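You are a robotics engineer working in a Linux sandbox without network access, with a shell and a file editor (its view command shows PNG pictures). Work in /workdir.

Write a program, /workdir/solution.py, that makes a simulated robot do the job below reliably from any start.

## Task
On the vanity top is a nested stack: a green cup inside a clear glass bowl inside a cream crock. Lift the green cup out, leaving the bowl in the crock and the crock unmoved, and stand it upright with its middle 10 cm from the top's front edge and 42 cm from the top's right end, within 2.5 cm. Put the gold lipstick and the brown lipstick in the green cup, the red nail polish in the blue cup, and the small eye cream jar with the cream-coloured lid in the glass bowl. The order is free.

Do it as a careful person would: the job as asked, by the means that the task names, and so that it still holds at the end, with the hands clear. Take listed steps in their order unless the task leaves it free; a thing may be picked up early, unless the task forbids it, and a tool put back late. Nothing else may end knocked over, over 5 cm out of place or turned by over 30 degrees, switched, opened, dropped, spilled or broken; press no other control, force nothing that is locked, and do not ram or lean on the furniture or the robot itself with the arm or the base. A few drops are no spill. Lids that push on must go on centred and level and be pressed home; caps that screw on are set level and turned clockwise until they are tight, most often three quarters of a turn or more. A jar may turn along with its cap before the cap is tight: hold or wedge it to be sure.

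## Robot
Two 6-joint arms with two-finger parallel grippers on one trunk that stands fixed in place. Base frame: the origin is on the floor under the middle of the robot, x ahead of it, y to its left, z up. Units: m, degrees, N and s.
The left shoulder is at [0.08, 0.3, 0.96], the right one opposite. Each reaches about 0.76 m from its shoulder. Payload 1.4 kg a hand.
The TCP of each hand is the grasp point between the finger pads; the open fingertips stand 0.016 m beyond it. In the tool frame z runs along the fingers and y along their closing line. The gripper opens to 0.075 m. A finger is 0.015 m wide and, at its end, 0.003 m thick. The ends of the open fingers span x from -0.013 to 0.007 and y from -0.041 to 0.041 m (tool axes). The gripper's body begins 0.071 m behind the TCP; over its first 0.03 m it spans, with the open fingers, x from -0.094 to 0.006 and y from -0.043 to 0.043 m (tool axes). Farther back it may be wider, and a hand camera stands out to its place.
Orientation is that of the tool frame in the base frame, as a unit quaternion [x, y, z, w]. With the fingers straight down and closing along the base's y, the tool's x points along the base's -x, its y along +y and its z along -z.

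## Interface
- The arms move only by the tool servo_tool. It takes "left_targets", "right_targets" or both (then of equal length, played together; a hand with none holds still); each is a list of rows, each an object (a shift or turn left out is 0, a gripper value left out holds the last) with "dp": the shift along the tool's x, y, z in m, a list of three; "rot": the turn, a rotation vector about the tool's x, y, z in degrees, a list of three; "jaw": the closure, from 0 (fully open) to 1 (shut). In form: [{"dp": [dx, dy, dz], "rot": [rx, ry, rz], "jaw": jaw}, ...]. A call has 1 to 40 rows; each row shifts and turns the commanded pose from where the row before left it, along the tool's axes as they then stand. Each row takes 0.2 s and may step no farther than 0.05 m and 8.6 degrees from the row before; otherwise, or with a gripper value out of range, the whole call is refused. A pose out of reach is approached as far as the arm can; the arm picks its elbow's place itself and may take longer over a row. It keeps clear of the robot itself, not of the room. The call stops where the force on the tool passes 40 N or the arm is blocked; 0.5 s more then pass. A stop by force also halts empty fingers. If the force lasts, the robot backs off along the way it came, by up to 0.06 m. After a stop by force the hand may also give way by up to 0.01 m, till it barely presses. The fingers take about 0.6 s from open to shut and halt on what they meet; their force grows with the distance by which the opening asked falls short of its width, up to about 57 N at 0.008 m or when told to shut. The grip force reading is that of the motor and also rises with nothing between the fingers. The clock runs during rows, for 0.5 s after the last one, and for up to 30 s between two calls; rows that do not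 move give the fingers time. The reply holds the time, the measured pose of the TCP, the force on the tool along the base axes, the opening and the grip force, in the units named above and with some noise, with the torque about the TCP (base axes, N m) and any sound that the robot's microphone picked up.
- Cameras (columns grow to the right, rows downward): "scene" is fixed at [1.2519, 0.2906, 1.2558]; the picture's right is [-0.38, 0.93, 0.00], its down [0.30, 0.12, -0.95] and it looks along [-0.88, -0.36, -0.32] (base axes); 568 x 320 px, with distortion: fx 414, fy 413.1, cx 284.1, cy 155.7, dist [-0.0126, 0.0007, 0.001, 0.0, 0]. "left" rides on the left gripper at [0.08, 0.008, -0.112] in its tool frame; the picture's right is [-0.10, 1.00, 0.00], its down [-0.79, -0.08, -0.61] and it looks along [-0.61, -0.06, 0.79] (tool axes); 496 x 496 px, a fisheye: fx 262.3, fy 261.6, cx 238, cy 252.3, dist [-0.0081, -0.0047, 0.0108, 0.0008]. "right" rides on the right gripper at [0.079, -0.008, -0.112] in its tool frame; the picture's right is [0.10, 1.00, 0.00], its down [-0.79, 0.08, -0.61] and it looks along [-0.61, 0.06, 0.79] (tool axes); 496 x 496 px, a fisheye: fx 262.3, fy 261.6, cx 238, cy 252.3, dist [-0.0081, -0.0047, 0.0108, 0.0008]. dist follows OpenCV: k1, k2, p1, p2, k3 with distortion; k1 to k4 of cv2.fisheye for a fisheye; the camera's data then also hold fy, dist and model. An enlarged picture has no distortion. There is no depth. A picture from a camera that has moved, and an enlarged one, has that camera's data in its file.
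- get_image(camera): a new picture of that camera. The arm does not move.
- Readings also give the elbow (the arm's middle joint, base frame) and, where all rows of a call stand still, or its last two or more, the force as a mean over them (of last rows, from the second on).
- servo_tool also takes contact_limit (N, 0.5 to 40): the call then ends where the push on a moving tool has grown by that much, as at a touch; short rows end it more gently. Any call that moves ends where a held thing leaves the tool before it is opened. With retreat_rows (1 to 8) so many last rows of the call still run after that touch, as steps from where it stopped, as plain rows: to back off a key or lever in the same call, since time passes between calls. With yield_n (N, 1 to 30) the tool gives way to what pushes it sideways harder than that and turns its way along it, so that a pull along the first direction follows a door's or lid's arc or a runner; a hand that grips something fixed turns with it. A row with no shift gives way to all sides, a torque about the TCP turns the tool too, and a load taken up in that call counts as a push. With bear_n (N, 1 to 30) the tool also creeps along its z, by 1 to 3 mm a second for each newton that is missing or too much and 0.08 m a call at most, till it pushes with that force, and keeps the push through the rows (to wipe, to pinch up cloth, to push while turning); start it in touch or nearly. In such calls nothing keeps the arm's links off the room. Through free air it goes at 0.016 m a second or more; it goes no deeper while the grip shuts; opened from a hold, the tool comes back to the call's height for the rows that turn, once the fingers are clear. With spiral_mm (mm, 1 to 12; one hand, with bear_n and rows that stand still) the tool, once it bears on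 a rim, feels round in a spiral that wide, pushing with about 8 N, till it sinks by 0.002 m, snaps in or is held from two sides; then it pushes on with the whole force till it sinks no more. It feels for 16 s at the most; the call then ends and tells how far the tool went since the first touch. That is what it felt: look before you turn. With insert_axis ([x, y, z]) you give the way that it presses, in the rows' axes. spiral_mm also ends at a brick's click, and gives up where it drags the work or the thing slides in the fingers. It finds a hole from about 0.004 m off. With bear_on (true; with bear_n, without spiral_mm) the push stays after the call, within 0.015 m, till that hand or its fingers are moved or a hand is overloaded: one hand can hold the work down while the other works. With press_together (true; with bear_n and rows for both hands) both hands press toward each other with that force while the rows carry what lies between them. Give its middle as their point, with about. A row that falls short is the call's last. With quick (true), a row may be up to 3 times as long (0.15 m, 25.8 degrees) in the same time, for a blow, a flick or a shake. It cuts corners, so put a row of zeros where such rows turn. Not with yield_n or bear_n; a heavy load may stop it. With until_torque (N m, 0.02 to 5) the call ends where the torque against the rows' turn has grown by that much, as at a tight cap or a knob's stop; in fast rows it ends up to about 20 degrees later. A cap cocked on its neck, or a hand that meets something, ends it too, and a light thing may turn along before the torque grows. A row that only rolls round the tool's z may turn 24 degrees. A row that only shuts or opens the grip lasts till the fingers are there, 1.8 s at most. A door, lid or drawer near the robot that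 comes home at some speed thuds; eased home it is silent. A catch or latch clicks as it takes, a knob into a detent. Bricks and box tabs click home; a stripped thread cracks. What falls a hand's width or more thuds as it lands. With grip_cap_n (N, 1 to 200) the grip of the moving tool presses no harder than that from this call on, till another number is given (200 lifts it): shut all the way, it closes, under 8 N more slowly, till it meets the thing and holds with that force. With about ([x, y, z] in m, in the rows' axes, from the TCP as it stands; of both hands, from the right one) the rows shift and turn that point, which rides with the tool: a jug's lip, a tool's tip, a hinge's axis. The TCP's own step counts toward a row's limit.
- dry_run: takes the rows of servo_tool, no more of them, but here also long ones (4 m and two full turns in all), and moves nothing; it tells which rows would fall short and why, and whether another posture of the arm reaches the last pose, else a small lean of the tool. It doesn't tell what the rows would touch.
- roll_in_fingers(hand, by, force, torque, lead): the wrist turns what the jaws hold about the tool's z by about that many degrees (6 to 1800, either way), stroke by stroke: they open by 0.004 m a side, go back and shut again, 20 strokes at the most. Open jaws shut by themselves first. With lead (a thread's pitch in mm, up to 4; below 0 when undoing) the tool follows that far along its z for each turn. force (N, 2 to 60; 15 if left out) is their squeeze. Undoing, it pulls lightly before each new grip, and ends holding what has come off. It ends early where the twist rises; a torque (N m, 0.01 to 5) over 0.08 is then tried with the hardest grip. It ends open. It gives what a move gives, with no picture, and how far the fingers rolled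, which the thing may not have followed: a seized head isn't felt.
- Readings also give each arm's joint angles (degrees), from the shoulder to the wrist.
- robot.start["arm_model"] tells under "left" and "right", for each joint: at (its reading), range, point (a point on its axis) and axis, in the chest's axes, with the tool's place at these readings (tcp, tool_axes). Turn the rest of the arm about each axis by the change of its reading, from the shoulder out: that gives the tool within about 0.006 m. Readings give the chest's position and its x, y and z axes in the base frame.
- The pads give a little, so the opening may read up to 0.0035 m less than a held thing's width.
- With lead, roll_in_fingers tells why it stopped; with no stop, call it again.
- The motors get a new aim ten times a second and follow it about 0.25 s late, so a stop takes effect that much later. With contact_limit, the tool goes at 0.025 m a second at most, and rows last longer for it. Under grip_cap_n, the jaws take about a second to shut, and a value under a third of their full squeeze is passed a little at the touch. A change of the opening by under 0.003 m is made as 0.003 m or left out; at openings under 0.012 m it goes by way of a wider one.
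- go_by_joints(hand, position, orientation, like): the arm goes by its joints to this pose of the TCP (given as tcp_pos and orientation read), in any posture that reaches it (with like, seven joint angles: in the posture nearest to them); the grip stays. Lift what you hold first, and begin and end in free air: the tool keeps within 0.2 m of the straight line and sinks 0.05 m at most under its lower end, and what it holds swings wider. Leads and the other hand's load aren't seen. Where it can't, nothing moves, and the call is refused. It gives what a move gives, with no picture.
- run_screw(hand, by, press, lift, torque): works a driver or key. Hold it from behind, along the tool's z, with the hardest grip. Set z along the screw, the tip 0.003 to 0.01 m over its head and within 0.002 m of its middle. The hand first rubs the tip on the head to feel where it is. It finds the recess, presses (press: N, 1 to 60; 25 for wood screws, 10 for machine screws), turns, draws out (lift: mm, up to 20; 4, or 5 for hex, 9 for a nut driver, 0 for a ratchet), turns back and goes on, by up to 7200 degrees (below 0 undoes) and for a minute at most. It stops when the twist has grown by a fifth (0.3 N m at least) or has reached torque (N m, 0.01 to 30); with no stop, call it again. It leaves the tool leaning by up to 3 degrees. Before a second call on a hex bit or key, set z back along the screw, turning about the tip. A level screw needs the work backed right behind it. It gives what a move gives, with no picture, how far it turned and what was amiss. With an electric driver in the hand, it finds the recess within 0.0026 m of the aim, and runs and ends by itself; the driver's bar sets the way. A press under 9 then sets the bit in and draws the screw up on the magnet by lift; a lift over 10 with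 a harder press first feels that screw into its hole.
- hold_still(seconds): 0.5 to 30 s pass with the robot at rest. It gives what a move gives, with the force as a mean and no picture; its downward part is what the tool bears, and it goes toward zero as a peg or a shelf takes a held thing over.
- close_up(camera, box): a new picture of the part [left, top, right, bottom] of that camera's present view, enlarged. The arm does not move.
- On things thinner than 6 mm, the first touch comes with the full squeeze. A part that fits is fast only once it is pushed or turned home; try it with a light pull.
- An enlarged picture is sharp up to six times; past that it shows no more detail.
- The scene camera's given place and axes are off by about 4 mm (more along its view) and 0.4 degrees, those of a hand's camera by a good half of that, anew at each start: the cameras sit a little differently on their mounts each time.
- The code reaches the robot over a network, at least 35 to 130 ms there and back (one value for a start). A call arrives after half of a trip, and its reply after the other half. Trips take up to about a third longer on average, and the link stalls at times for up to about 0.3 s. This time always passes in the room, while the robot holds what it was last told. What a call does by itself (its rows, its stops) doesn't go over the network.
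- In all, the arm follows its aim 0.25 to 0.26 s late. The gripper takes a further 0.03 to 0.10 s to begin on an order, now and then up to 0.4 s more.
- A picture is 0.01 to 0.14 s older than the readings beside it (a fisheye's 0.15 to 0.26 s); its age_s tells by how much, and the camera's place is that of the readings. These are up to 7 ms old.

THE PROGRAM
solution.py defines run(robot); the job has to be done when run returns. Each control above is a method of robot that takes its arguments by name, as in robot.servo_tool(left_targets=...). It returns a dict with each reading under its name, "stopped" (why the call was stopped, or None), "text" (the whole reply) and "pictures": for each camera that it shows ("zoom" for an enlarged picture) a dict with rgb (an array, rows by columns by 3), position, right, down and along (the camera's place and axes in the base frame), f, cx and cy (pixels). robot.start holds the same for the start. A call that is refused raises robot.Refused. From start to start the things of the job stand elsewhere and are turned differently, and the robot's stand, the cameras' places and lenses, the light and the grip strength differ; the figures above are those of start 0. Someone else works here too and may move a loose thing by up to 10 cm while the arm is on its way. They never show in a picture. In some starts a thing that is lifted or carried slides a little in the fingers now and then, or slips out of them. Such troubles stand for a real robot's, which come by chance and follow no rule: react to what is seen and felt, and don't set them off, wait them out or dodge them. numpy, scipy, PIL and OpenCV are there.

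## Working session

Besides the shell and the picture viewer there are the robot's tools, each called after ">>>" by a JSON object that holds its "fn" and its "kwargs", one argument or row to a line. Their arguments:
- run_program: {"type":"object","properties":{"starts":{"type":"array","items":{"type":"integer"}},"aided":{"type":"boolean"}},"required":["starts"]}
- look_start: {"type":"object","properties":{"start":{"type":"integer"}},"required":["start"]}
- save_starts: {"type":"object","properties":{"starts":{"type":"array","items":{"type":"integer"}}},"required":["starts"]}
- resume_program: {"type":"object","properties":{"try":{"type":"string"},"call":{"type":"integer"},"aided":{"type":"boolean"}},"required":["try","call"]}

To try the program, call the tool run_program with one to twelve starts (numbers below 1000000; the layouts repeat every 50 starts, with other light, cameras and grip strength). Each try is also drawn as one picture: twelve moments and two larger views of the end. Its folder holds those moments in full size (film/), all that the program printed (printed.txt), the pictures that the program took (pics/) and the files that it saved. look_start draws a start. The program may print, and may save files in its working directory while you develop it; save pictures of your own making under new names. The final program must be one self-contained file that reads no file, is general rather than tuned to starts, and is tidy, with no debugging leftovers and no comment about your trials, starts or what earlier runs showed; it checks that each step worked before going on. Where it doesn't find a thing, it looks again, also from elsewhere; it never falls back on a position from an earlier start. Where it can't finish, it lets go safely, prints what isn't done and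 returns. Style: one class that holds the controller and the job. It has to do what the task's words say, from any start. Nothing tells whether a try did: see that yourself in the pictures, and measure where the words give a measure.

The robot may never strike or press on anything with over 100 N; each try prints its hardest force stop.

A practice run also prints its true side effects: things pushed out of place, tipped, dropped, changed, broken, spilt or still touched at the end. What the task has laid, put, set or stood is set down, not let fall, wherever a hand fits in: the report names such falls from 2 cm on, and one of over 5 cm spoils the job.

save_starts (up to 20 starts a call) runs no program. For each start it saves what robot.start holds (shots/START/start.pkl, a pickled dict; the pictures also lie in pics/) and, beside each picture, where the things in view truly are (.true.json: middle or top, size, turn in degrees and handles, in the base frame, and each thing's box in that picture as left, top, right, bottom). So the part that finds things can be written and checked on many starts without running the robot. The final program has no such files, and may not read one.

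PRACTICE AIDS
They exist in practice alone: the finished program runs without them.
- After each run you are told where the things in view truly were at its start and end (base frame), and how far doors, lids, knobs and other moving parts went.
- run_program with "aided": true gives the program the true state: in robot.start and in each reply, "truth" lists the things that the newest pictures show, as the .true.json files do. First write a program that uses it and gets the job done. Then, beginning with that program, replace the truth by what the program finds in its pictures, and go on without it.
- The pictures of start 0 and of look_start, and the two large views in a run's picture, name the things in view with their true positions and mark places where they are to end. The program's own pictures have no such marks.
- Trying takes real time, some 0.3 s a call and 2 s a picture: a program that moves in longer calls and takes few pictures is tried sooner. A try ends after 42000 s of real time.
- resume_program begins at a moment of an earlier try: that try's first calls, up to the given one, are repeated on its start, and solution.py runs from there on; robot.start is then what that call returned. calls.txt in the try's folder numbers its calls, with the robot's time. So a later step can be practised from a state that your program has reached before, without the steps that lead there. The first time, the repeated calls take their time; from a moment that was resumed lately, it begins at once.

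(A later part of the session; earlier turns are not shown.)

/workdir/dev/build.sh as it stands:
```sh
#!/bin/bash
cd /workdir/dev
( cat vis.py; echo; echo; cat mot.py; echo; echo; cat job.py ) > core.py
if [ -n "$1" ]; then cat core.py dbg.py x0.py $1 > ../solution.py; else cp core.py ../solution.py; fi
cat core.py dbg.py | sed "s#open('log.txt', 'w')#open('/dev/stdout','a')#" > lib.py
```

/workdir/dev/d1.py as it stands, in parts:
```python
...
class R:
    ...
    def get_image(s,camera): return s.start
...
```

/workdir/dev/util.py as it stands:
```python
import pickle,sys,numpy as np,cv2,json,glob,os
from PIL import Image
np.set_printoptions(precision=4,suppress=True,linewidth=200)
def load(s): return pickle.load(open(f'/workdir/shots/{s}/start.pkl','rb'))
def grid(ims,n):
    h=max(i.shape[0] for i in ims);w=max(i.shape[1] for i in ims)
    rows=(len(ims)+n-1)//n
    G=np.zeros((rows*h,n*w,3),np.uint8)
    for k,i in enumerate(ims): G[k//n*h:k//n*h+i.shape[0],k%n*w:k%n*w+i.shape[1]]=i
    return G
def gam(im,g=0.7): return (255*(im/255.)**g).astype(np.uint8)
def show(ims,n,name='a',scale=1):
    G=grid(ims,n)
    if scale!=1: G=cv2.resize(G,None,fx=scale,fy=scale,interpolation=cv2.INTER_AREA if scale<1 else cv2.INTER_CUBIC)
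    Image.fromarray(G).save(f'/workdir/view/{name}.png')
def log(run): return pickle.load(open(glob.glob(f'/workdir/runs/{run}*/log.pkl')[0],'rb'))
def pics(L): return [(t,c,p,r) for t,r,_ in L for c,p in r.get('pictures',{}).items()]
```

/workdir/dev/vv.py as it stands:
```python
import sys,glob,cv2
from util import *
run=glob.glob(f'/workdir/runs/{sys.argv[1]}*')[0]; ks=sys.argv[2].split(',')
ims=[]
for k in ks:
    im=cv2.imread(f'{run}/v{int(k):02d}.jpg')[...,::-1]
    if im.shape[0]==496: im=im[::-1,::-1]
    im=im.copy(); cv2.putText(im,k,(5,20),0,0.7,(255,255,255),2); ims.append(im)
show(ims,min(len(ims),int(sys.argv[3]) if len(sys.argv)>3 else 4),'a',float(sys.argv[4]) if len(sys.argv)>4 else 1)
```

```bash
cd /workdir && grep -v "^  drive\|^ settle" runs/012_start0/log.txt | tail -n +18 | cut -c1-260
```

```text
look 7 call 24 right  ok crock:0.3/0.81 blue :1.0/0.93 brown:0.2/0.89 jar:0.2/0.98  jump [0.0, 0.3, -0.9]
   hold 0.8871453396318207 pad [1.5, 57.2] pitch 23.3 y 0.2 centre [381.3, -120.6, 904.6] w 0.015
   truth [('nail poli', [0.388, -0.121, 0.906], 0)]
 way 4.8 [0.    0.    0.    0.015 0.005 0.    0.   ]
look 8 call 26 right  ok crock:0.4/0.79 green:0.3/0.96 blue :0.9/0.57 gold :0.9/0.90 brown:1.0/1.00 jar:0.5/0.94 ('blue cup', [507.3, -194.6]) jump [-0.4, -1.5, 1.7]
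   hold 0.5270752461462945 pad [2.9, 57.7] pitch 20.0 y 0.5 centre [511.3, -195.2, 994.0] w 0.015
   truth [('nail poli', [0.512, -0.194, 0.994], 2)]
 way 5.7 [ 0.     0.    12.     0.015  0.005  0.     0.   ]
look 9 call 29 right  ok crock:0.4/0.74 green:0.2/0.90 blue :0.9/0.65 gold :0.8/1.00 brown:1.0/0.94 jar:0.8/0.95 ('blue cup', [507.5, -194.6]) jump [-0.3, -0.6, -0.8]
   hold 0.46381657918771046 pad [2.7, 57.4] pitch 18.5 y 0.7 centre [517.7, -192.9, 943.4] w 0.015
   truth [('nail poli', [0.518, -0.192, 0.943], 4)]
  jaws 31 0.024 -> 0.024 0.0
look 10 call 34 right  ok crock:0.6/0.70 green:0.6/0.77 blue :1.0/0.63 gold :1.0/0.86 brown:1.0/0.97 jar:0.5/0.93  jump [0.5, -2.2, 2.2]
   truth [('nail poli', [0.5, -0.184, 0.882], 0), ('rinse cup', [0.51, -0.192, 0.908], 0)]
MAP {'crock': [633.6, -101.4], 'green': [633.4, -101.2], 'blue ': [505.1, -195.2], 'nail ': [511.8, -192.1], 'gold ': [561.0, 56.7], 'brown': [439.3, -64.8], 'jar': [518.6, -14.0]} goal [655.4, 113.3]
PLAN green cup right 3.9 [74.     0.077 14.     0.   ] 2.8 [15.     0.     0.     0.002  0.     0.     0.   ] 1.2 s
  jaws 35 0.075 -> 0.0746 0.0
look 11 call 37 right  ok crock:1.0/0.96 green:0.4/0.89 blue :0.3/0.78 gold :0.5/1.00 jar:0.4/0.98 ('green cup', [633.3, -101.4]) jump [0.2, 1.4, -6.5]
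look 12 call 39 right  ok crock:0.9/0.98 green:0.3/0.47 blue :0.3/0.82 gold :0.3/0.95 jar:0.2/0.93 ('green cup', [634.1, -106.1]) jump [0.3, 0.5, -0.6]
  jaws 46 0.0 -> 0.0686 23.5
look 13 call 49 right  ok crock:0.5/0.88  jump [-0.8, 1.4, -1.5]
   hold 0.9850746268656716 pad [2.5, 79.1] pitch 76.4 y 1.3 centre [632.6, -104.6, 992.9] w 0.0685
   truth [('tumbler', [0.639, -0.102, 0.993], 2)]
 way 6.2 [15.     0.     0.     0.002  0.     0.     0.   ]
look 14 call 51 right  FAIL gold :0.3/0.33  jump [0.0, 0.0, 0.0]
   hold 0.9290469109043603 pad [2.8, 79.1] pitch 76.9 y 1.6 centre [653.1, 113.4, 950.4] w 0.0684
   truth [('tumbler', [0.663, 0.112, 0.949], 5)]
 way 10.4 [0.    0.    0.    0.002 0.    0.    0.   ]
look 15 call 55 right  ok gold :0.2/0.94  jump [1.5, -0.4, 3.4]
   hold 0.9367161461742164 pad [2.7, 79.0] pitch 75.8 y 1.4 centre [656.6, 112.6, 935.3] w 0.0685
   truth [('tumbler', [0.662, 0.113, 0.93], 5)]
  jaws 67 0.075 -> 0.075 0.1
look 16 call 70 right  ok crock:0.9/0.69 green:1.0/0.96 blue :0.7/0.63 gold :1.0/1.00 brown:1.0/0.49 jar:0.7/0.05  jump [1.3, -2.1, 1.9]
   truth [('tumbler', [0.664, 0.115, 0.908], 0), ('eye cream', [0.506, -0.043, 0.878], 0)]
account 1 [('jar', [499.1, -45.0, 860.0], 1.0, [0.64, 0.92])] missing ['brown lipstick'] 0.5 s
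look 17 call 72 scene  ok crock:1.0/0.99 green:1.0/0.88 blue :0.6/0.98 gold :0.3/1.00 jar:0.5/0.96 
account 2 [('brown lipstick', [439.2, -65.8, 860.0], 1.0, [1.64, 0.64])] missing [] 0.2 s
MAP {'crock': [631.7, -101.7], 'green': [659.0, 114.5], 'blue ': [504.6, -194.9], 'nail ': [508.8, -192.8], 'gold ': [560.6, 55.5], 'brown': [439.2, -65.8], 'jar': [500.0, -44.7]} goal [655.2, 112.7]
PLAN gold lipstick left 1.0 [42.     0.064  1.     0.   ] 11.6 [ 0.     7.    12.     0.022  0.012  0.     0.   ] 2.8 s
  jaws 73 0.048 -> 0.0479 0.1
look 18 call 75 left  ok crock:0.8/0.84 green:0.9/0.96 blue :0.9/0.91 gold :1.0/0.70 brown:0.9/1.00 jar:0.8/0.94 ('gold lipstick', [565.6, 52.6]) jump [-0.5, 0.0, -3.5]
look 19 call 77 left  ok crock:0.7/0.88 green:0.8/0.98 blue :0.8/0.97 gold :1.0/0.80 brown:0.3/0.89 jar:0.8/0.95 ('gold lipstick', [567.4, 51.5]) jump [0.5, -0.2, -1.0]
  jaws 81 0.0 -> 0.02 22.5
look 20 call 84 left  ok crock:0.8/0.85 green:1.0/0.97 blue :0.6/1.00 jar:0.8/0.96  jump [0.4, 0.4, -1.4]
   hold 0.7727272727272727 pad [1.0, 68.1] pitch 35.6 y -1.9 centre [569.5, 49.8, 913.2] w 0.02
   truth [('lipstick', [0.565, 0.057, 0.917], 2)]
 way 10.8 [ 0.     7.    12.     0.015  0.012  0.     0.   ]
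look 21 call 86 left  ok crock:0.6/0.95 green:0.7/0.97 ('green cup', [659.4, 113.1]) jump [-1.7, -2.0, 2.4]
   hold 0.8571428571428571 pad [2.0, 68.2] pitch 33.6 y -2.1 centre [670.0, 107.1, 1012.3] w 0.02
   truth [('lipstick', [0.664, 0.113, 1.013], 13)]
 way 13.2 [ 0.    14.    12.     0.022  0.012  0.     0.   ]
look 22 call 91 left  ok crock:0.6/0.93 green:0.9/0.81 ('green cup', [659.2, 112.5]) jump [0.8, 1.9, -0.7]
   hold 0.716348375352555 pad [4.0, 67.6] pitch 36.7 y -1.9 centre [663.6, 113.2, 967.0] w 0.02
   truth [('lipstick', [0.662, 0.118, 0.969], 12)]
  jaws 94 0.029 -> 0.029 0.0
look 23 call 97 left  ok crock:1.0/0.84 green:0.3/0.83 blue :0.8/0.94 brown:1.0/1.00 jar:0.5/0.83  jump [-1.1, -0.6, 4.7]
   truth [('lipstick', [0.652, 0.115, 0.924], 18)]
MAP {'crock': [632.0, -102.2], 'green': [662.6, 112.8], 'blue ': [504.9, -194.4], 'nail ': [508.9, -191.4], 'gold ': [665.6, 110.7], 'brown': [439.7, -66.7], 'jar': [500.6, -46.4]} goal [655.4, 112.1]
PLAN brown lipstick left 1.3 [46.     0.064  4.     0.   ] 15.3 [0.    7.    0.    0.03  0.012 0.    0.   ] 3.8 s
  jaws 98 0.048 -> 0.048 0.1
look 24 call 100 left  ok crock:0.7/0.79 green:0.8/1.00 blue :0.7/0.99 brown:1.0/1.00 jar:0.8/0.92 ('brown lipstick', [441.8, -66.5]) jump [2.2, 0.9, -6.2]
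look 25 call 102 left  ok crock:0.7/0.77 green:0.6/0.96 blue :0.6/0.98 brown:1.0/0.89 jar:0.8/0.94 ('brown lipstick', [441.6, -66.3]) jump [-1.0, -0.9, -0.7]
  jaws 104 0.0 -> 0.0202 20.4
look 26 call 107 left  ok crock:0.7/0.86 green:0.5/0.98 blue :0.5/1.00 jar:0.8/0.93  jump [0.4, 0.3, -1.3]
   hold 1.0 pad [0.4, 65.0] pitch 46.0 y -0.7 centre [442.1, -66.6, 916.3] w 0.0202
   truth [('lipstick', [0.446, -0.063, 0.917], 0)]
 way 15.0 [0.    7.    0.    0.022 0.012 0.    0.   ]
look 27 call 109 left  ok crock:0.6/0.90 green:0.7/0.96 ('green cup', [661.9, 112.7]) jump [-0.3, -2.2, 4.0]
   hold 0.993377645854348 pad [0.3, 65.2] pitch 46.2 y -0.8 centre [670.5, 109.6, 1017.2] w 0.0202
   truth [('lipstick', [0.671, 0.113, 1.017], 8)]
 way 14.9 [0.    7.    0.    0.022 0.012 0.    0.   ]
look 28 call 113 left  ok crock:0.6/0.99 green:0.9/0.80 ('green cup', [660.8, 112.9]) jump [1.0, 1.2, -1.3]
   hold 0.6172738867865292 pad [0.9, 65.5] pitch 45.9 y -0.9 centre [671.4, 110.5, 957.6] w 0.0202
   truth [('lipstick', [0.653, 0.115, 0.923], 18), ('lipstick', [0.672, 0.114, 0.958], 7)]
  jaws 123 0.0292 -> 0.0292 0.1
look 29 call 126 left  ok crock:1.0/0.85 green:0.4/0.73 blue :0.8/0.87 jar:0.5/0.80  jump [-2.7, -0.4, 5.2]
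   truth [('tumbler', [0.663, 0.115, 0.908], 0), ('lipstick', [0.651, 0.116, 0.922], 16), ('lipstick', [0.672, 0.119, 0.926], 20)]
MAP {'crock': [632.4, -102.0], 'green': [662.7, 112.2], 'blue ': [504.0, -193.5], 'nail ': [507.7, -190.8], 'gold ': [667.2, 111.4], 'brown': [677.6, 106.8], 'jar': [501.3, -44.6]} goal [655.6, 112.9]
PLAN jar right 1.8 [46.    0.03  0.    0.  ] 3.0 [-15.      0.      0.      0.015   0.005   0.      0.   ] 1.7 s
  jaws 128 0.064 -> 0.0636 0.1
look 30 call 130 right  ok crock:0.7/0.84 green:0.7/0.98 blue :0.6/0.92 jar:0.8/0.87 ('jar', [501.5, -45.1]) jump [0.5, -0.7, -1.3]
look 31 call 132 right  ok crock:0.7/0.89 green:0.6/1.00 blue :0.5/0.91 jar:0.8/0.98 ('jar', [501.5, -44.9]) jump [-1.5, 0.5, -0.3]
  jaws 135 0.0 -> 0.0372 21.2
look 32 call 138 right  ok crock:0.8/0.86 green:0.3/1.00 blue :0.4/0.86  jump [0.0, 0.1, -1.0]
   hold 1.0 pad [1.1, 30.0] pitch 46.6 y 0.2 centre [501.6, -45.0, 902.3] w 0.0372
   truth [('eye cream', [0.506, -0.043, 0.902], 1)]
 way 3.1 [-15.      0.      0.      0.015   0.005   0.      0.   ]
look 33 call 140 right  ok crock:0.8/0.89 green:1.0/0.87 ('crock', [632.4, -101.7]) jump [0.3, 1.5, 0.3]
   hold 0.9659439508838038 pad [1.4, 29.8] pitch 46.4 y 0.3 centre [639.0, -98.6, 976.9] w 0.0372
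   truth [('eye cream', [0.643, -0.096, 0.976], 1)]
 way 3.0 [-15.      0.      0.      0.015   0.005   0.      0.   ]
look 34 call 143 right  ok crock:0.8/0.89 green:1.0/0.95 ('crock', [632.0, -101.2]) jump [0.1, -0.3, -1.3]
   hold 0.9377264994763359 pad [1.4, 29.6] pitch 46.3 y 0.2 centre [636.7, -101.1, 932.1] w 0.0372
   truth [('eye cream', [0.641, -0.099, 0.932], 1)]
  jaws 147 0.0462 -> 0.0462 0.1
look 35 call 150 right  ok crock:1.0/0.83 green:0.6/0.89 blue :1.0/0.69  jump [-0.7, 0.3, 0.6]
   truth [('eye cream', [0.626, -0.097, 0.898], 50), ('glass ble', [0.636, -0.099, 0.891], 0), ('lipstick', [0.673, 0.123, 0.925], 26)]
MAP {'crock': [631.8, -102.5], 'green': [660.3, 112.6], 'blue ': [504.1, -193.7], 'nail ': [508.1, -191.3], 'gold ': [666.6, 111.3], 'brown': [677.0, 106.7], 'jar': [637.3, -102.7]} goal [655.6, 112.9]
DONE {'nail polish': True, 'green cup': True, 'gold lipstick': True, 'brown lipstick': True, 'jar': True}
```

View /workdir/runs/012_start0/film.png

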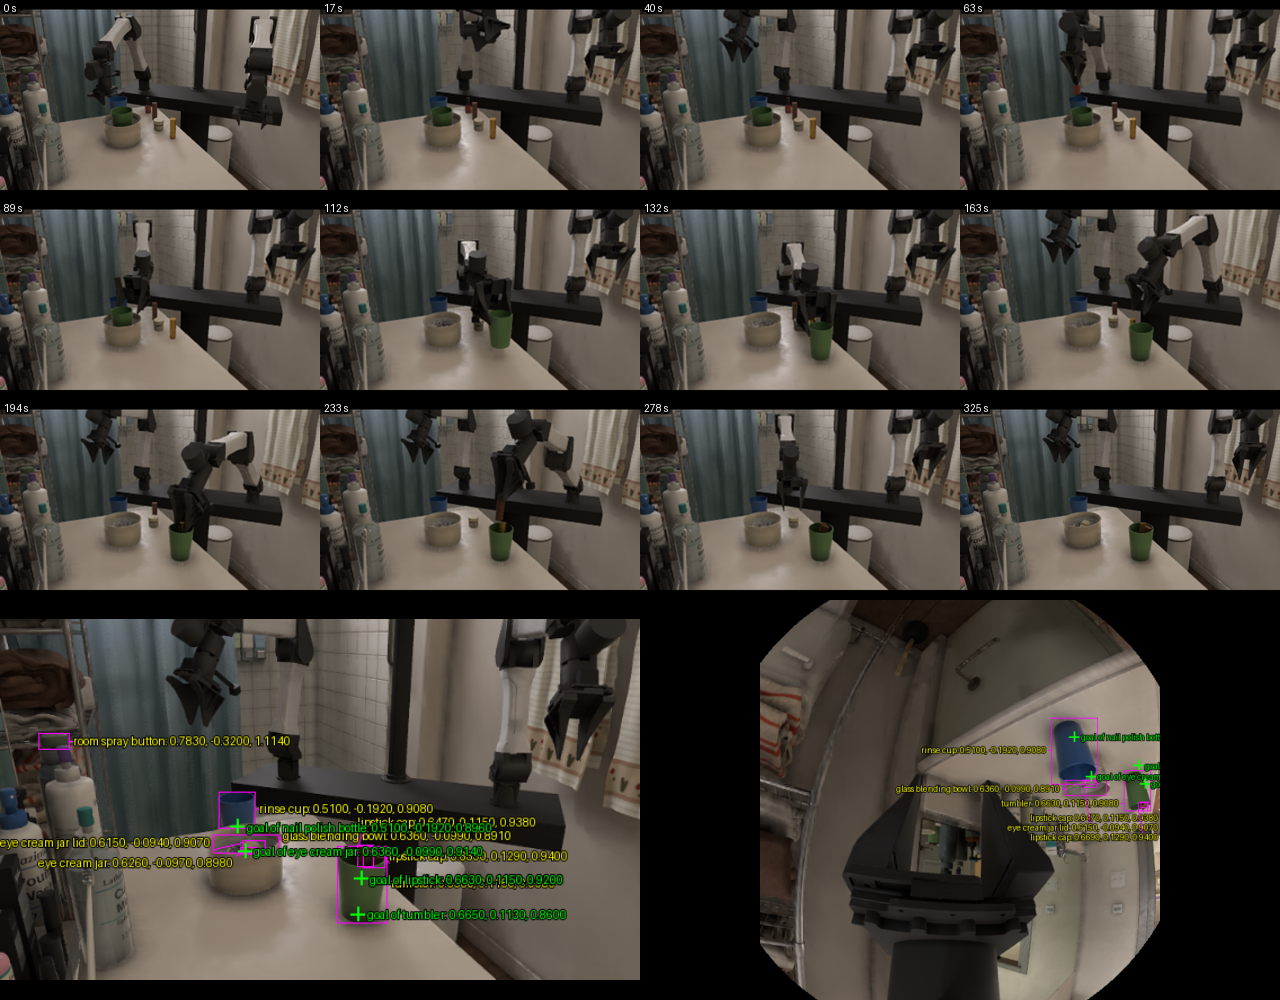

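```bash
cd /workdir/dev && python - <<'E'
from util import *
st,D,SN=log('012_start0')
for i in (97,126,150):
    r=D[i-1][2]
    for t in r['truth']:
        if t['name'] in('lipstick','tumbler','lipstick cap','eye cream jar','glass blending bowl','salt crock','rinse cup'): print(i,t)
E
grep -n -A16 "^look 22\|^look 28\|^look 34" ../runs/012_start0/log.txt | grep "drive\|settle\|jaws\|look" | cut -c1-220; python vv.py 012_start0 12,22,23,28,29,34,35,16 4 0.9
```

```text
97 {'name': 'tumbler', 'centre': [0.664, 0.115, 0.908], 'size': [0.072, 0.068, 0.095], 'yaw': -106.0, 'tilt': 0, 'foot_top_z': [0.86, 0.955]}
97 {'name': 'eye cream jar', 'centre': [0.506, -0.043, 0.878], 'size': [0.036, 0.036, 0.037], 'yaw': -87.0, 'tilt': 0, 'foot_top_z': [0.86, 0.897]}
97 {'name': 'glass blending bowl', 'centre': [0.636, -0.099, 0.892], 'size': [0.116, 0.116, 0.051], 'yaw': -135.0, 'tilt': 0, 'foot_top_z': [0.866, 0.917]}
97 {'name': 'lipstick', 'centre': [0.652, 0.115, 0.924], 'size': [0.021, 0.021, 0.066], 'yaw': -127.0, 'tilt': 18, 'foot_top_z': [0.888, 0.96]}
97 {'name': 'rinse cup', 'centre': [0.51, -0.192, 0.908], 'size': [0.072, 0.068, 0.095], 'yaw': 77.0, 'tilt': 0, 'foot_top_z': [0.86, 0.955]}
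97 {'name': 'lipstick', 'centre': [0.445, -0.064, 0.893], 'size': [0.021, 0.021, 0.066], 'yaw': -135.0, 'tilt': 0, 'foot_top_z': [0.86, 0.926]}
97 {'name': 'lipstick cap', 'centre': [0.647, 0.114, 0.94], 'size': [0.021, 0.021, 0.047], 'yaw': -127.0, 'tilt': 18, 'foot_top_z': [0.913, 0.967]}
97 {'name': 'lipstick cap', 'centre': [0.445, -0.064, 0.91], 'size': [0.021, 0.021, 0.047], 'yaw': -135.0, 'tilt': 0, 'foot_top_z': [0.886, 0.933]}
97 {'name': 'salt crock', 'centre': [0.636, -0.099, 0.898], 'size': [0.128, 0.125, 0.075], 'yaw': -135.0, 'tilt': 0, 'foot_top_z': [0.86, 0.935]}
126 {'name': 'tumbler', 'centre': [0.663, 0.115, 0.908], 'size': [0.072, 0.068, 0.095], 'yaw': -106.0, 'tilt': 0, 'foot_top_z': [0.86, 0.955]}
126 {'name': 'eye cream jar', 'centre': [0.506, -0.043, 0.878], 'size': [0.036, 0.036, 0.037], 'yaw': -87.0, 'tilt': 0, 'foot_top_z': [0.86, 0.897]}
126 {'name': 'glass blending bowl', 'centre': [0.636, -0.099, 0.892], 'size': [0.116, 0.116, 0.051], 'yaw': -135.0, 'tilt': 0, 'foot_top_z': [0.866, 0.917]}
126 {'name': 'lipstick', 'centre': [0.651, 0.116, 0.922], 'size': [0.021, 0.021, 0.066], 'yaw': -125.0, 'tilt': 16, 'foot_top_z': [0.886, 0.958]}
126 {'name': 'rinse cup', 'centre': [0.51, -0.192, 0.908], 'size': [0.072, 0.068, 0.095], 'yaw': 77.0, 'tilt': 0, 'foot_top_z': [0.86, 0.955]}
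126 {'name': 'lipstick', 'centre': [0.672, 0.119, 0.926], 'size': [0.021, 0.021, 0.066], 'yaw': -110.0, 'tilt': 20, 'foot_top_z': [0.89, 0.962]}
126 {'name': 'lipstick cap', 'centre': [0.647, 0.115, 0.938], 'size': [0.021, 0.021, 0.047], 'yaw': -125.0, 'tilt': 16, 'foot_top_z': [0.912, 0.965]}
126 {'name': 'lipstick cap', 'centre': [0.668, 0.123, 0.942], 'size': [0.021, 0.021, 0.047], 'yaw': -110.0, 'tilt': 20, 'foot_top_z': [0.915, 0.969]}
126 {'name': 'salt crock', 'centre': [0.636, -0.099, 0.898], 'size': [0.128, 0.125, 0.075], 'yaw': -135.0, 'tilt': 0, 'foot_top_z': [0.86, 0.935]}
150 {'name': 'tumbler', 'centre': [0.663, 0.115, 0.908], 'size': [0.072, 0.068, 0.095], 'yaw': -106.0, 'tilt': 0, 'foot_top_z': [0.86, 0.955]}
150 {'name': 'eye cream jar', 'centre': [0.626, -0.097, 0.898], 'size': [0.036, 0.036, 0.037], 'yaw': -108.0, 'tilt': 50, 'foot_top_z': [0.87, 0.926]}
150 {'name': 'glass blending bowl', 'centre': [0.636, -0.099, 0.891], 'size': [0.116, 0.116, 0.051], 'yaw': -135.0, 'tilt': 0, 'foot_top_z': [0.866, 0.917]}
150 {'name': 'lipstick', 'centre': [0.651, 0.116, 0.922], 'size': [0.021, 0.021, 0.066], 'yaw': -124.0, 'tilt': 16, 'foot_top_z': [0.886, 0.958]}
150 {'name': 'rinse cup', 'centre': [0.51, -0.192, 0.908], 'size': [0.072, 0.068, 0.095], 'yaw': 77.0, 'tilt': 0, 'foot_top_z': [0.86, 0.955]}
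150 {'name': 'lipstick', 'centre': [0.673, 0.123, 0.925], 'size': [0.021, 0.021, 0.066], 'yaw': -109.0, 'tilt': 26, 'foot_top_z': [0.889, 0.961]}
150 {'name': 'salt crock', 'centre': [0.636, -0.099, 0.898], 'size': [0.128, 0.125, 0.075], 'yaw': -135.0, 'tilt': 0, 'foot_top_z': [0.86, 0.935]}
150 {'name': 'lipstick cap', 'centre': [0.647, 0.115, 0.938], 'size': [0.021, 0.021, 0.047], 'yaw': -124.0, 'tilt': 16, 'foot_top_z': [0.912, 0.965]}
150 {'name': 'lipstick cap', 'centre': [0.669, 0.129, 0.94], 'size': [0.021, 0.021, 0.047], 'yaw': -109.0, 'tilt': 26, 'foot_top_z': [0.912, 0.968]}
142:look 22 call 91 left  ok crock:0.6/0.93 green:0.9/0.81 ('green cup', [659.2, 112.5]) jump [0.8, 1.9, -0.7]
145- settle 0 [-2.6, 1.8, -2.0] [ 0.  -0.1  0.2]
146-  drive 92 l err(tool) [-5.4, -0.3, -5.1] dq [0.1, 6.0, -3.9, 4.1, -0.0, 0.2] eq [0.05, -0.8, 0.17, -0.09, 0.05, 0.02] load 0.33 F [-0.9, -0.3, 1.6]
147-  drive 93 l err(tool) [-1.8, 0.4, -1.9] dq [-0.1, 0.8, -0.2, 0.1, -0.0, -0.0] eq [-0.02, -0.45, 0.42, -0.32, 0.04, 0.01] load 0.28 F [3.5, -0.3, 1.5]
148- settle 1 [-1.8, 0.4, -1.9] [-0.1 -0.3  0.1]
149-  jaws 94 0.029 -> 0.029 0.0
150-  drive 95 l err(tool) [4.1, -0.5, 3.0] dq [0.0, -8.4, 5.8, -6.6, -0.1, -0.2] eq [-0.04, 0.11, 0.82, -0.7, -0.3, -0.1] load 0.0 F [-0.9, 0.6, -0.7]
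151-  drive 96 l err(tool) [-2.0, 2.2, 1.5] dq [-12.9, -17.0, 21.2, 12.5, -40.2, 94.2] eq [0.05, 0.13, 0.03, 0.46, 0.55, -0.23] load 0.0 F [1.9, -0.3, -0.3]
152-look 23 call 97 left  ok crock:1.0/0.84 green:0.3/0.83 blue :0.8/0.94 brown:1.0/1.00 jar:0.5/0.83  jump [-1.1, -0.6, 4.7]
156-  jaws 98 0.048 -> 0.048 0.1
157-  drive 99 l err(tool) [-3.0, -0.4, -0.5] dq [40.5, -6.5, 20.8, -20.9, 42.7, -89.7] eq [-0.0, 0.05, -0.46, 0.09, 0.0, 0.27] load 0.0 F [-0.7, -0.5, 2.0]
158-look 24 call 100 left  ok crock:0.7/0.79 green:0.8/1.00 blue :0.7/0.99 brown:1.0/1.00 jar:0.8/0.92 ('brown lipstick', [441.8, -66.5]) jump [2.2, 0.9, -6.2]
181:look 28 call 113 left  ok crock:0.6/0.99 green:0.9/0.80 ('green cup', [660.8, 112.9]) jump [1.0, 1.2, -1.3]
184-  drive 114 l err(tool) [1.0, -1.0, 2.4] dq [0.1, -0.8, 0.6, 0.0, -0.0, -0.2] eq [0.08, 0.55, -0.53, 0.12, -0.03, -0.05] load 0.59 F [5.4, -1.4, -0.3]
185- settle 1 [1.0, -1.0, 2.4] [ 0.1  0.1 -0.1]
186-  drive 115 l err(tool) [-7.0, 1.0, -0.3] dq [-0.1, -1.3, 11.5, -10.4, 0.0, 0.0] eq [-0.1, -0.04, -0.42, -0.81, -0.03, 0.03] load 0.43 F [6.0, -2.2, 1.8]
187-  drive 116 l err(tool) [-4.6, -1.8, 0.2] dq [0.1, 0.0, 0.4, 0.8, 0.0, -0.0] eq [0.16, -0.2, 0.29, -1.21, -0.03, -0.05] load 0.3 F [1.0, -0.6, -0.6]
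188-  drive 117 l err(tool) [-4.6, -0.4, 1.1] dq [0.0, 0.0, 0.0, 1.1, 0.6, 0.0] eq [-0.05, -0.05, 0.2, -1.36, -0.34, -0.01] load 0.13 F [6.1, -1.9, 1.2]
189-  drive 118 l err(tool) [-4.5, -0.4, 0.9] dq [0.0, 0.0, 0.0, 1.1, 0.1, 0.0] eq [0.0, -0.0, 0.01, -1.09, -0.14, 0.0] load 0.0 F [1.2, 0.3, -0.7]
190-  drive 119 l err(tool) [-4.6, -0.9, 0.8] dq [0.0, 0.0, 0.0, 1.1, 0.1, 0.0] eq [0.05, -0.0, -0.0, -1.08, -0.13, 0.0] load 0.0 F [3.3, -0.6, 0.6]
191-  drive 120 l err(tool) [-4.6, -0.9, 0.9] dq [0.0, 0.0, 0.0, 1.1, 0.3, 0.0] eq [0.0, 0.0, 0.0, -1.09, -0.3, 0.0] load 0.0 F [3.0, -1.2, -0.2]
192-  drive 121 l err(tool) [-4.6, -0.9, 0.8] dq [0.0, 0.0, 0.0, 1.1, 0.3, 0.0] eq [0.0, -0.01, 0.0, -1.09, -0.3, 0.0] load 0.0 F [2.3, -0.7, 0.0]
193-  drive 122 l err(tool) [-4.7, -0.8, 0.9] dq [0.0, 0.0, 0.0, 1.1, 0.3, 0.0] eq [-0.01, -0.0, -0.01, -1.11, -0.31, -0.0] load 0.0 F [5.9, -1.8, 0.2]
194- settle 7 [-4.8, -0.8, 0.3] [-0.2 -1.3  0. ]
195-  jaws 123 0.0292 -> 0.0292 0.1
196-  drive 124 l err(tool) [0.7, 0.7, -1.0] dq [-0.1, 2.7, -20.0, 18.8, -0.2, 0.1] eq [-0.1, -0.28, 0.37, 0.05, -0.16, 0.03] load 0.0 F [-8.2, 1.7, -3.8]
197-  drive 125 l err(tool) [-1.8, -0.2, 2.1] dq [-12.7, -23.3, 35.2, 1.6, -39.8, 93.6] eq [0.04, 0.42, -0.28, -0.15, 0.25, -0.42] load 0.0 F [5.2, 0.0, 1.0]
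228:look 34 call 143 right  ok crock:0.8/0.89 green:1.0/0.95 ('crock', [632.0, -101.2]) jump [0.1, -0.3, -1.3]
231-  drive 144 r err(tool) [3.1, -0.6, 2.7] dq [0.0, 0.0, 0.0, -0.8, 0.2, 0.0] eq [-0.01, -0.02, 0.9, -0.72, 0.17, 0.02] load 0.81 F [7.5, 3.3, 0.8]
232-  drive 145 r err(tool) [1.8, 0.4, 2.3] dq [-0.0, -0.6, -0.7, 1.4, -0.6, -0.0] eq [-0.03, -0.03, 0.74, -0.8, -0.2, 0.01] load 0.76 F [3.9, 2.1, -1.1]
233- settle 2 [1.8, 0.4, 2.3] [ 0.2 -0.   0.1]
234-  drive 146 r err(tool) [0.7, -0.4, 1.3] dq [0.0, -0.3, 7.1, -6.7, 0.2, -0.0] eq [0.04, 0.14, 0.09, -0.23, 0.32, -0.0] load 0.74 F [5.6, 2.6, 0.6]
235- settle 0 [0.7, -0.4, 1.3] [-0.2 -0.1 -0.2]
236-  jaws 147 0.0462 -> 0.0462 0.1
237-  drive 148 r err(tool) [2.1, -0.3, 0.1] dq [0.0, 1.1, -13.7, 12.8, -0.3, 0.0] eq [-0.01, -0.92, 2.13, -1.33, -0.1, -0.19] load 0.0 F [-7.4, -2.4, -1.7]
238-  drive 149 r err(tool) [-3.5, 0.8, 3.7] dq [19.6, -14.3, 15.6, 36.5, 26.2, -107.8] eq [0.01, 0.3, 0.54, -0.18, -0.14, 0.21] load 0.0 F [5.3, 4.4, 1.3]
239-look 35 call 150 right  ok crock:1.0/0.83 green:0.6/0.89 blue :1.0/0.69  jump [-0.7, 0.3, 0.6]
241-  drive 151 r err(tool) [1.7, -0.0, -0.5] dq [-60.3, -46.9, 35.3, -13.3, -43.4, 87.3] eq [-0.04, -0.63, 0.71, -0.34, -0.01, -0.15] load 0.0 F [3.0, -0.1, 3.3]
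```

View /workdir/view/a.png

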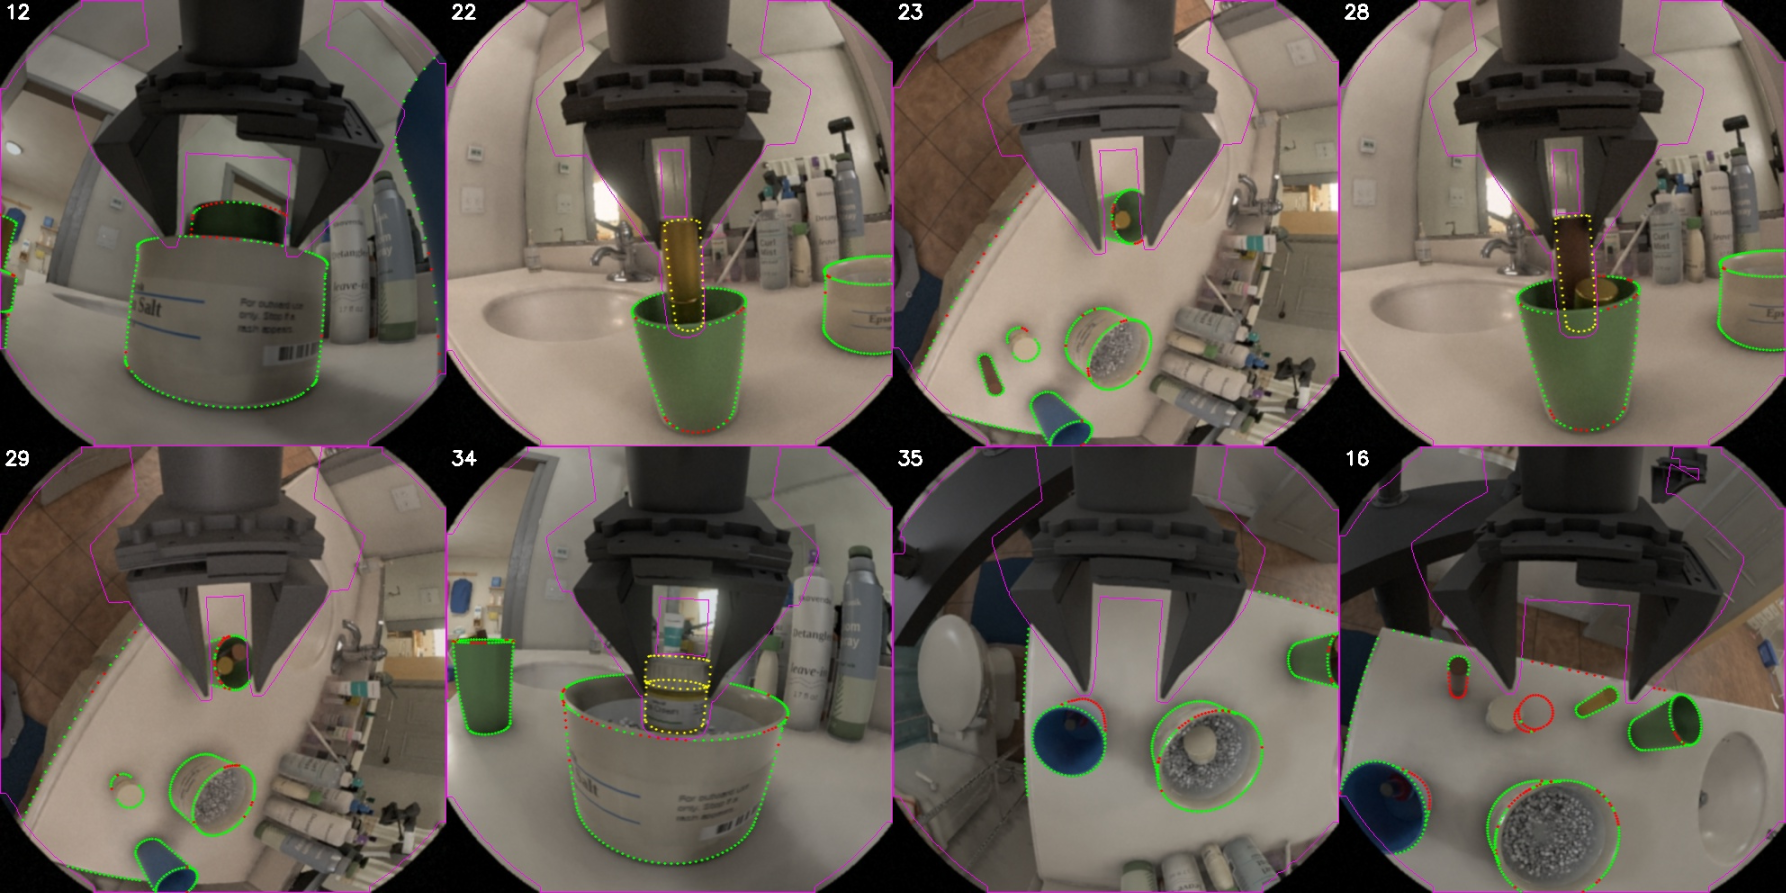

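```bash
cd /workdir/dev && cat > x2.py <<'E'
def run(robot):
    r=robot.get_image(camera='right'); im=r['pictures']['right']['rgb']
    for n,b in (('cup',[70,210,190,330]),('bowl',[160,0,340,160])):
        z=robot.close_up(camera='right',box=b)['pictures']['zoom']['rgb']; cv2.imwrite(n+'.png',z[...,::-1])
E
./build.sh x2.py; python - <<'E'
from util import *
st,D,SN=log('012_start1')
last={}
for i,(k,kw,r) in enumerate(D):
    for t in r.get('truth') or []:
        if t['name'] in('eye cream jar','lipstick','nail polish bottle'):
            key=str(t['centre'])
            if key not in last: last[key]=1; print(i+1,t['name'],t['centre'],t['tilt'],t['foot_top_z'])
E
grep -v "^  drive\|^ settle" ../runs/012_start1/log.txt | grep -B4 -A6 "MISHAP" | cut -c1-250
```

```text
1 eye cream jar [0.559, 0.021, 0.878] 0 [0.86, 0.897]
1 lipstick [0.601, 0.092, 0.893] 0 [0.86, 0.926]
1 nail polish bottle [0.424, -0.085, 0.878] 0 [0.86, 0.896]
1 lipstick [0.481, -0.028, 0.893] 0 [0.86, 0.926]
22 nail polish bottle [0.42, -0.087, 0.886] 1 [0.868, 0.904]
23 nail polish bottle [0.423, -0.085, 0.904] 0 [0.886, 0.922]
25 nail polish bottle [0.53, -0.173, 0.997] 3 [0.979, 1.016]
27 nail polish bottle [0.519, -0.184, 0.992] 1 [0.973, 1.01]
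28 nail polish bottle [0.521, -0.184, 0.942] 2 [0.923, 0.96]
30 nail polish bottle [0.521, -0.183, 0.897] 2 [0.878, 0.915]
31 nail polish bottle [0.52, -0.183, 0.882] 2 [0.864, 0.901]
32 nail polish bottle [0.521, -0.183, 0.882] 0 [0.864, 0.9]
86 lipstick [0.602, 0.092, 0.893] 0 [0.86, 0.926]
87 lipstick [0.597, 0.093, 0.9] 2 [0.867, 0.934]
88 lipstick [0.599, 0.093, 0.916] 1 [0.883, 0.95]
90 lipstick [0.684, 0.154, 1.012] 20 [0.976, 1.048]
92 lipstick [0.687, 0.156, 1.008] 18 [0.972, 1.044]
93 lipstick [0.685, 0.157, 0.966] 13 [0.93, 1.001]
95 lipstick [0.681, 0.158, 0.962] 12 [0.927, 0.998]
96 lipstick [0.682, 0.157, 0.923] 7 [0.889, 0.958]
97 lipstick [0.683, 0.158, 0.922] 7 [0.888, 0.957]
98 lipstick [0.68, 0.158, 0.92] 6 [0.885, 0.954]
99 lipstick [0.682, 0.158, 0.922] 7 [0.888, 0.957]
100 lipstick [0.682, 0.158, 0.918] 7 [0.884, 0.952]
101 lipstick [0.676, 0.157, 0.923] 17 [0.887, 0.959]
102 lipstick [0.676, 0.155, 0.923] 17 [0.887, 0.959]
103 lipstick [0.676, 0.154, 0.923] 18 [0.887, 0.959]
113 lipstick [0.48, -0.029, 0.893] 1 [0.86, 0.926]
114 lipstick [0.478, -0.027, 0.898] 2 [0.864, 0.931]
115 lipstick [0.48, -0.029, 0.902] 0 [0.869, 0.935]
117 lipstick [0.704, 0.154, 1.013] 17 [0.978, 1.048]
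119 lipstick [0.702, 0.158, 1.013] 18 [0.978, 1.048]
120 lipstick [0.7, 0.155, 1.006] 16 [0.971, 1.041]
121 lipstick [0.697, 0.153, 0.964] 11 [0.929, 0.999]
123 lipstick [0.695, 0.16, 0.963] 12 [0.928, 0.998]
124 lipstick [0.677, 0.152, 0.922] 9 [0.887, 0.956]
124 lipstick [0.697, 0.16, 0.925] 7 [0.891, 0.959]
125 lipstick [0.677, 0.152, 0.92] 8 [0.886, 0.954]
125 lipstick [0.697, 0.16, 0.921] 7 [0.887, 0.955]
126 lipstick [0.696, 0.16, 0.922] 7 [0.888, 0.956]
128 lipstick [0.696, 0.16, 0.921] 7 [0.887, 0.956]
132 lipstick [0.676, 0.15, 0.921] 14 [0.887, 0.956]
132 lipstick [0.695, 0.158, 0.926] 13 [0.891, 0.961]
133 lipstick [0.676, 0.151, 0.921] 14 [0.887, 0.956]
133 lipstick [0.695, 0.159, 0.925] 13 [0.89, 0.96]
154 eye cream jar [0.558, 0.022, 0.879] 0 [0.86, 0.897]
155 eye cream jar [0.555, 0.02, 0.879] 1 [0.86, 0.898]
156 eye cream jar [0.559, 0.023, 0.902] 0 [0.884, 0.921]
158 eye cream jar [0.68, -0.058, 0.981] 14 [0.958, 1.004]
160 eye cream jar [0.668, -0.065, 0.952] 1 [0.933, 0.971]
161 eye cream jar [0.673, -0.063, 0.961] 1 [0.942, 0.98]
162 eye cream jar [0.678, -0.063, 0.95] 1 [0.931, 0.969]
163 eye cream jar [0.672, -0.064, 0.977] 2 [0.958, 0.997]
164 eye cream jar [0.675, -0.064, 0.954] 1 [0.935, 0.973]
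165 eye cream jar [0.671, -0.066, 0.962] 1 [0.943, 0.981]
166 eye cream jar [0.674, -0.065, 0.972] 2 [0.952, 0.991]
167 eye cream jar [0.68, -0.062, 0.938] 2 [0.918, 0.957]
168 eye cream jar [0.679, -0.063, 0.936] 2 [0.916, 0.955]
169 eye cream jar [0.683, -0.061, 0.936] 2 [0.917, 0.955]
170 eye cream jar [0.687, -0.061, 0.901] 2 [0.882, 0.921]
171 eye cream jar [0.667, -0.063, 0.897] 52 [0.866, 0.927]
172 eye cream jar [0.667, -0.063, 0.896] 52 [0.865, 0.927]
MAP {'crock': [671.0, -69.3], 'green': [672.1, -68.8], 'blue ': [519.2, -189.8], 'nail ': [524.1, -187.3], 'gold ': [600.1, 89.7], 'brown': [477.7, -32.9], 'jar': [557.2, 18.1]} goal [693.4, 145.7]
PLAN green cup left 13.3 [66.     0.077 11.    10.   ] 0.5 [0.    0.    0.    0.002 0.    0.    0.   ] 1.1 s
  jaws 36 0.075 -> 0.075 0.0
look 11 call 38 left  FAIL crock:0.8/0.53 green:0.5/0.41 blue :0.2/0.57 jar:0.2/0.20 ('green cup', [672.1, -68.8]) jump [0.0, 0.0, 0.0]
MISHAP pick call 38 the green cup is not where it was
look 12 call 41 left  ok crock:1.0/0.63 blue :0.6/0.84 gold :1.0/0.92 brown:1.0/0.57 jar:0.7/0.76  jump [1.5, 1.1, -2.4]
account 1 [('crock', [670.8, -66.7, 860.0], 1.0, [0.81, 0.73]), ('green cup', [672.4, -66.8, 872.0], 1.0, [0.74, 0.79])] missing [] 0.2 s
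MAP {'crock': [670.8, -66.7], 'green': [672.4, -66.8], 'blue ': [518.8, -187.9], 'nail ': [522.5, -186.1], 'gold ': [600.9, 91.3], 'brown': [477.7, -31.3], 'jar': [557.0, 19.5]} goal [693.8, 147.1]
PLAN green cup left 10.9 [66.     0.077 19.    10.   ] 0.5 [0.    0.    0.    0.002 0.    0.    0.   ] 1.1 s
  jaws 42 0.075 -> 0.075 0.1
look 13 call 44 left  ok crock:1.0/0.86 green:0.5/0.89 blue :0.7/0.91 gold :0.2/0.11 jar:0.3/0.42 ('green cup', [672.3, -71.2]) jump [1.3, 1.2, -8.5]
--
 way 11.9 [30.     7.    12.     0.015  0.012  0.     0.   ]
look 29 call 122 left  ok green:0.8/0.91 ('green cup', [688.2, 153.1]) jump [0.1, -4.0, -1.1]
   hold 0.6334055507535397 pad [0.5, 77.2] pitch 48.3 y -0.3 centre [701.3, 151.2, 963.6] w 0.0198
   truth [('lipstick', [0.676, 0.155, 0.923], 18), ('lipstick', [0.697, 0.153, 0.964], 11)]
MISHAP put call 132 the left arm stopped: out of reach
look 30 call 136 left  ok crock:1.0/0.63 green:0.4/0.46 blue :0.6/0.92 brown:0.6/0.56 jar:0.5/0.83  jump [0.0, 3.3, -3.7]
   truth [('lipstick', [0.676, 0.151, 0.921], 14), ('lipstick', [0.695, 0.159, 0.925], 13)]
MAP {'crock': [672.8, -64.3], 'green': [687.8, 155.0], 'blue ': [525.5, -187.5], 'nail ': [525.4, -184.1], 'gold ': [694.5, 154.3], 'brown': [707.3, 155.4], 'jar': [557.8, 18.4]} goal [696.1, 146.9]
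MISHAP carry call 136 no way to carry the brown lipstick
look 31 call 137 left  ok crock:1.0/0.75 green:0.4/0.50 blue :0.6/0.95 brown:0.6/0.47 jar:0.5/0.79  jump [-0.7, -0.1, 0.2]
account 1 [] missing ['brown lipstick'] 0.2 s
look 32 call 139 scene  ok crock:1.0/0.99 green:1.0/0.85 blue :0.7/1.00 jar:0.8/0.99 
account 2 [] missing ['brown lipstick'] 0.3 s
look 33 call 141 left  ok crock:1.0/0.72 green:1.0/0.79 blue :1.0/1.00 jar:0.5/0.93  jump [-0.1, 3.7, 5.4]
account 3 [] missing ['brown lipstick'] 0.5 s
```

>>> {"fn": "resume_program", "kwargs": {
  "try": "012_start0",
  "call": 70,
  "aided": true
}}

```text
start 0: the program ran to its end; ended at 144 s after 3 calls; force stops 0; side effects: none; picture: runs/013_start0/film.png
truly, at the start (base frame, m): tumbler middle [0.636, -0.099, 0.92], turned -135.0 degrees; right vanity top top [0.643, -0.064, 0.86], turned -135.0 degrees; eye cream jar middle [0.523, -0.014, 0.878], turned -135.0 degrees; glass blending bowl middle [0.636, -0.099, 0.892], turned -135.0 degrees; lipstick middle [0.566, 0.057, 0.893], turned -135.0 degrees; nail polish bottle middle [0.389, -0.12, 0.878], turned -135.0 degrees; rinse cup middle [0.512, -0.192, 0.908], turned 76.0 degrees; lipstick middle [0.445, -0.064, 0.893], turned -135.0 degrees; nail polish cap middle [0.389, -0.12, 0.913], turned -135.0 degrees; lipstick cap middle [0.445, -0.064, 0.91], turned -135.0 degrees; lipstick cap middle [0.566, 0.057, 0.91], turned -135.0 degrees; salt crock middle [0.636, -0.099, 0.898], turned -135.0 degrees; eye cream jar lid middle [0.523, -0.014, 0.893], turned -135.0 degrees; right vanity drawer middle [0.568, -0.105, 0.705], slid to 0.0 (shut 0.0, open 0.328); right tip-out tray middle [0.734, 0.277, 0.717], turned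 to -0.0 degrees (shut 0.0, open 40.0); room spray middle [0.783, -0.32, 0.981], turned -175.0 degrees
truly, at the end (base frame, m): tumbler middle [0.664, 0.115, 0.908], turned -106.0 degrees; right vanity top top [0.643, -0.064, 0.86], turned -135.0 degrees; eye cream jar middle [0.506, -0.043, 0.878], turned -87.0 degrees; glass blending bowl middle [0.636, -0.099, 0.892], turned -135.0 degrees; lipstick middle [0.566, 0.057, 0.893], turned -135.0 degrees; nail polish bottle middle [0.5, -0.184, 0.882], turned -149.0 degrees; rinse cup middle [0.51, -0.192, 0.908], turned 77.0 degrees; lipstick middle [0.445, -0.064, 0.893], turned -135.0 degrees; eye cream jar lid middle [0.506, -0.043, 0.893], turned -87.0 degrees; lipstick cap middle [0.445, -0.064, 0.91], turned -135.0 degrees; lipstick cap middle [0.566, 0.057, 0.91], turned -135.0 degrees; nail polish cap middle [0.5, -0.184, 0.917], turned -149.0 degrees; salt crock middle [0.636, -0.099, 0.898], turned -135.0 degrees; right vanity drawer middle [0.568, -0.105, 0.705], slid to 0.0 (shut 0.0, open 0.328); detangler spray middle [0.82, -0.257, 0.974], turned -110.0 degrees; detangler spray button middle [0.82, -0.257, 1.108], slid to -0.0 (shut 0.0, open 0.006)
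truly, parts that move: right vanity drawer slides from 0 (shut) to 328 (open) mm: 0 at the start, 0 to 0 on the way, 0 at the end; right tip-out tray turns from 0 (shut) to 40 (open) degrees: -0 at the start, -0 to -0 on the way, -0 at the end; room spray button slides from 0 (shut) to 3 (open) mm: -0 at the start, -0 to -0 on the way, -0 at the end; detangler spray button slides from 0 (shut) to 6 (open) mm: -0 at the start, -0 to -0 on the way, -0 at the end
```

```bash
cd /workdir/dev && python - <<'E'
from util import *
ims=[gam(cv2.imread(f'../runs/013_start0/{n}.png')[...,::-1],0.55) for n in('cup','bowl')]
print([i.shape for i in ims]); show(ims,2,'a',1.2)
E
```

```text
[(496, 496, 3), (496, 496, 3)]
```

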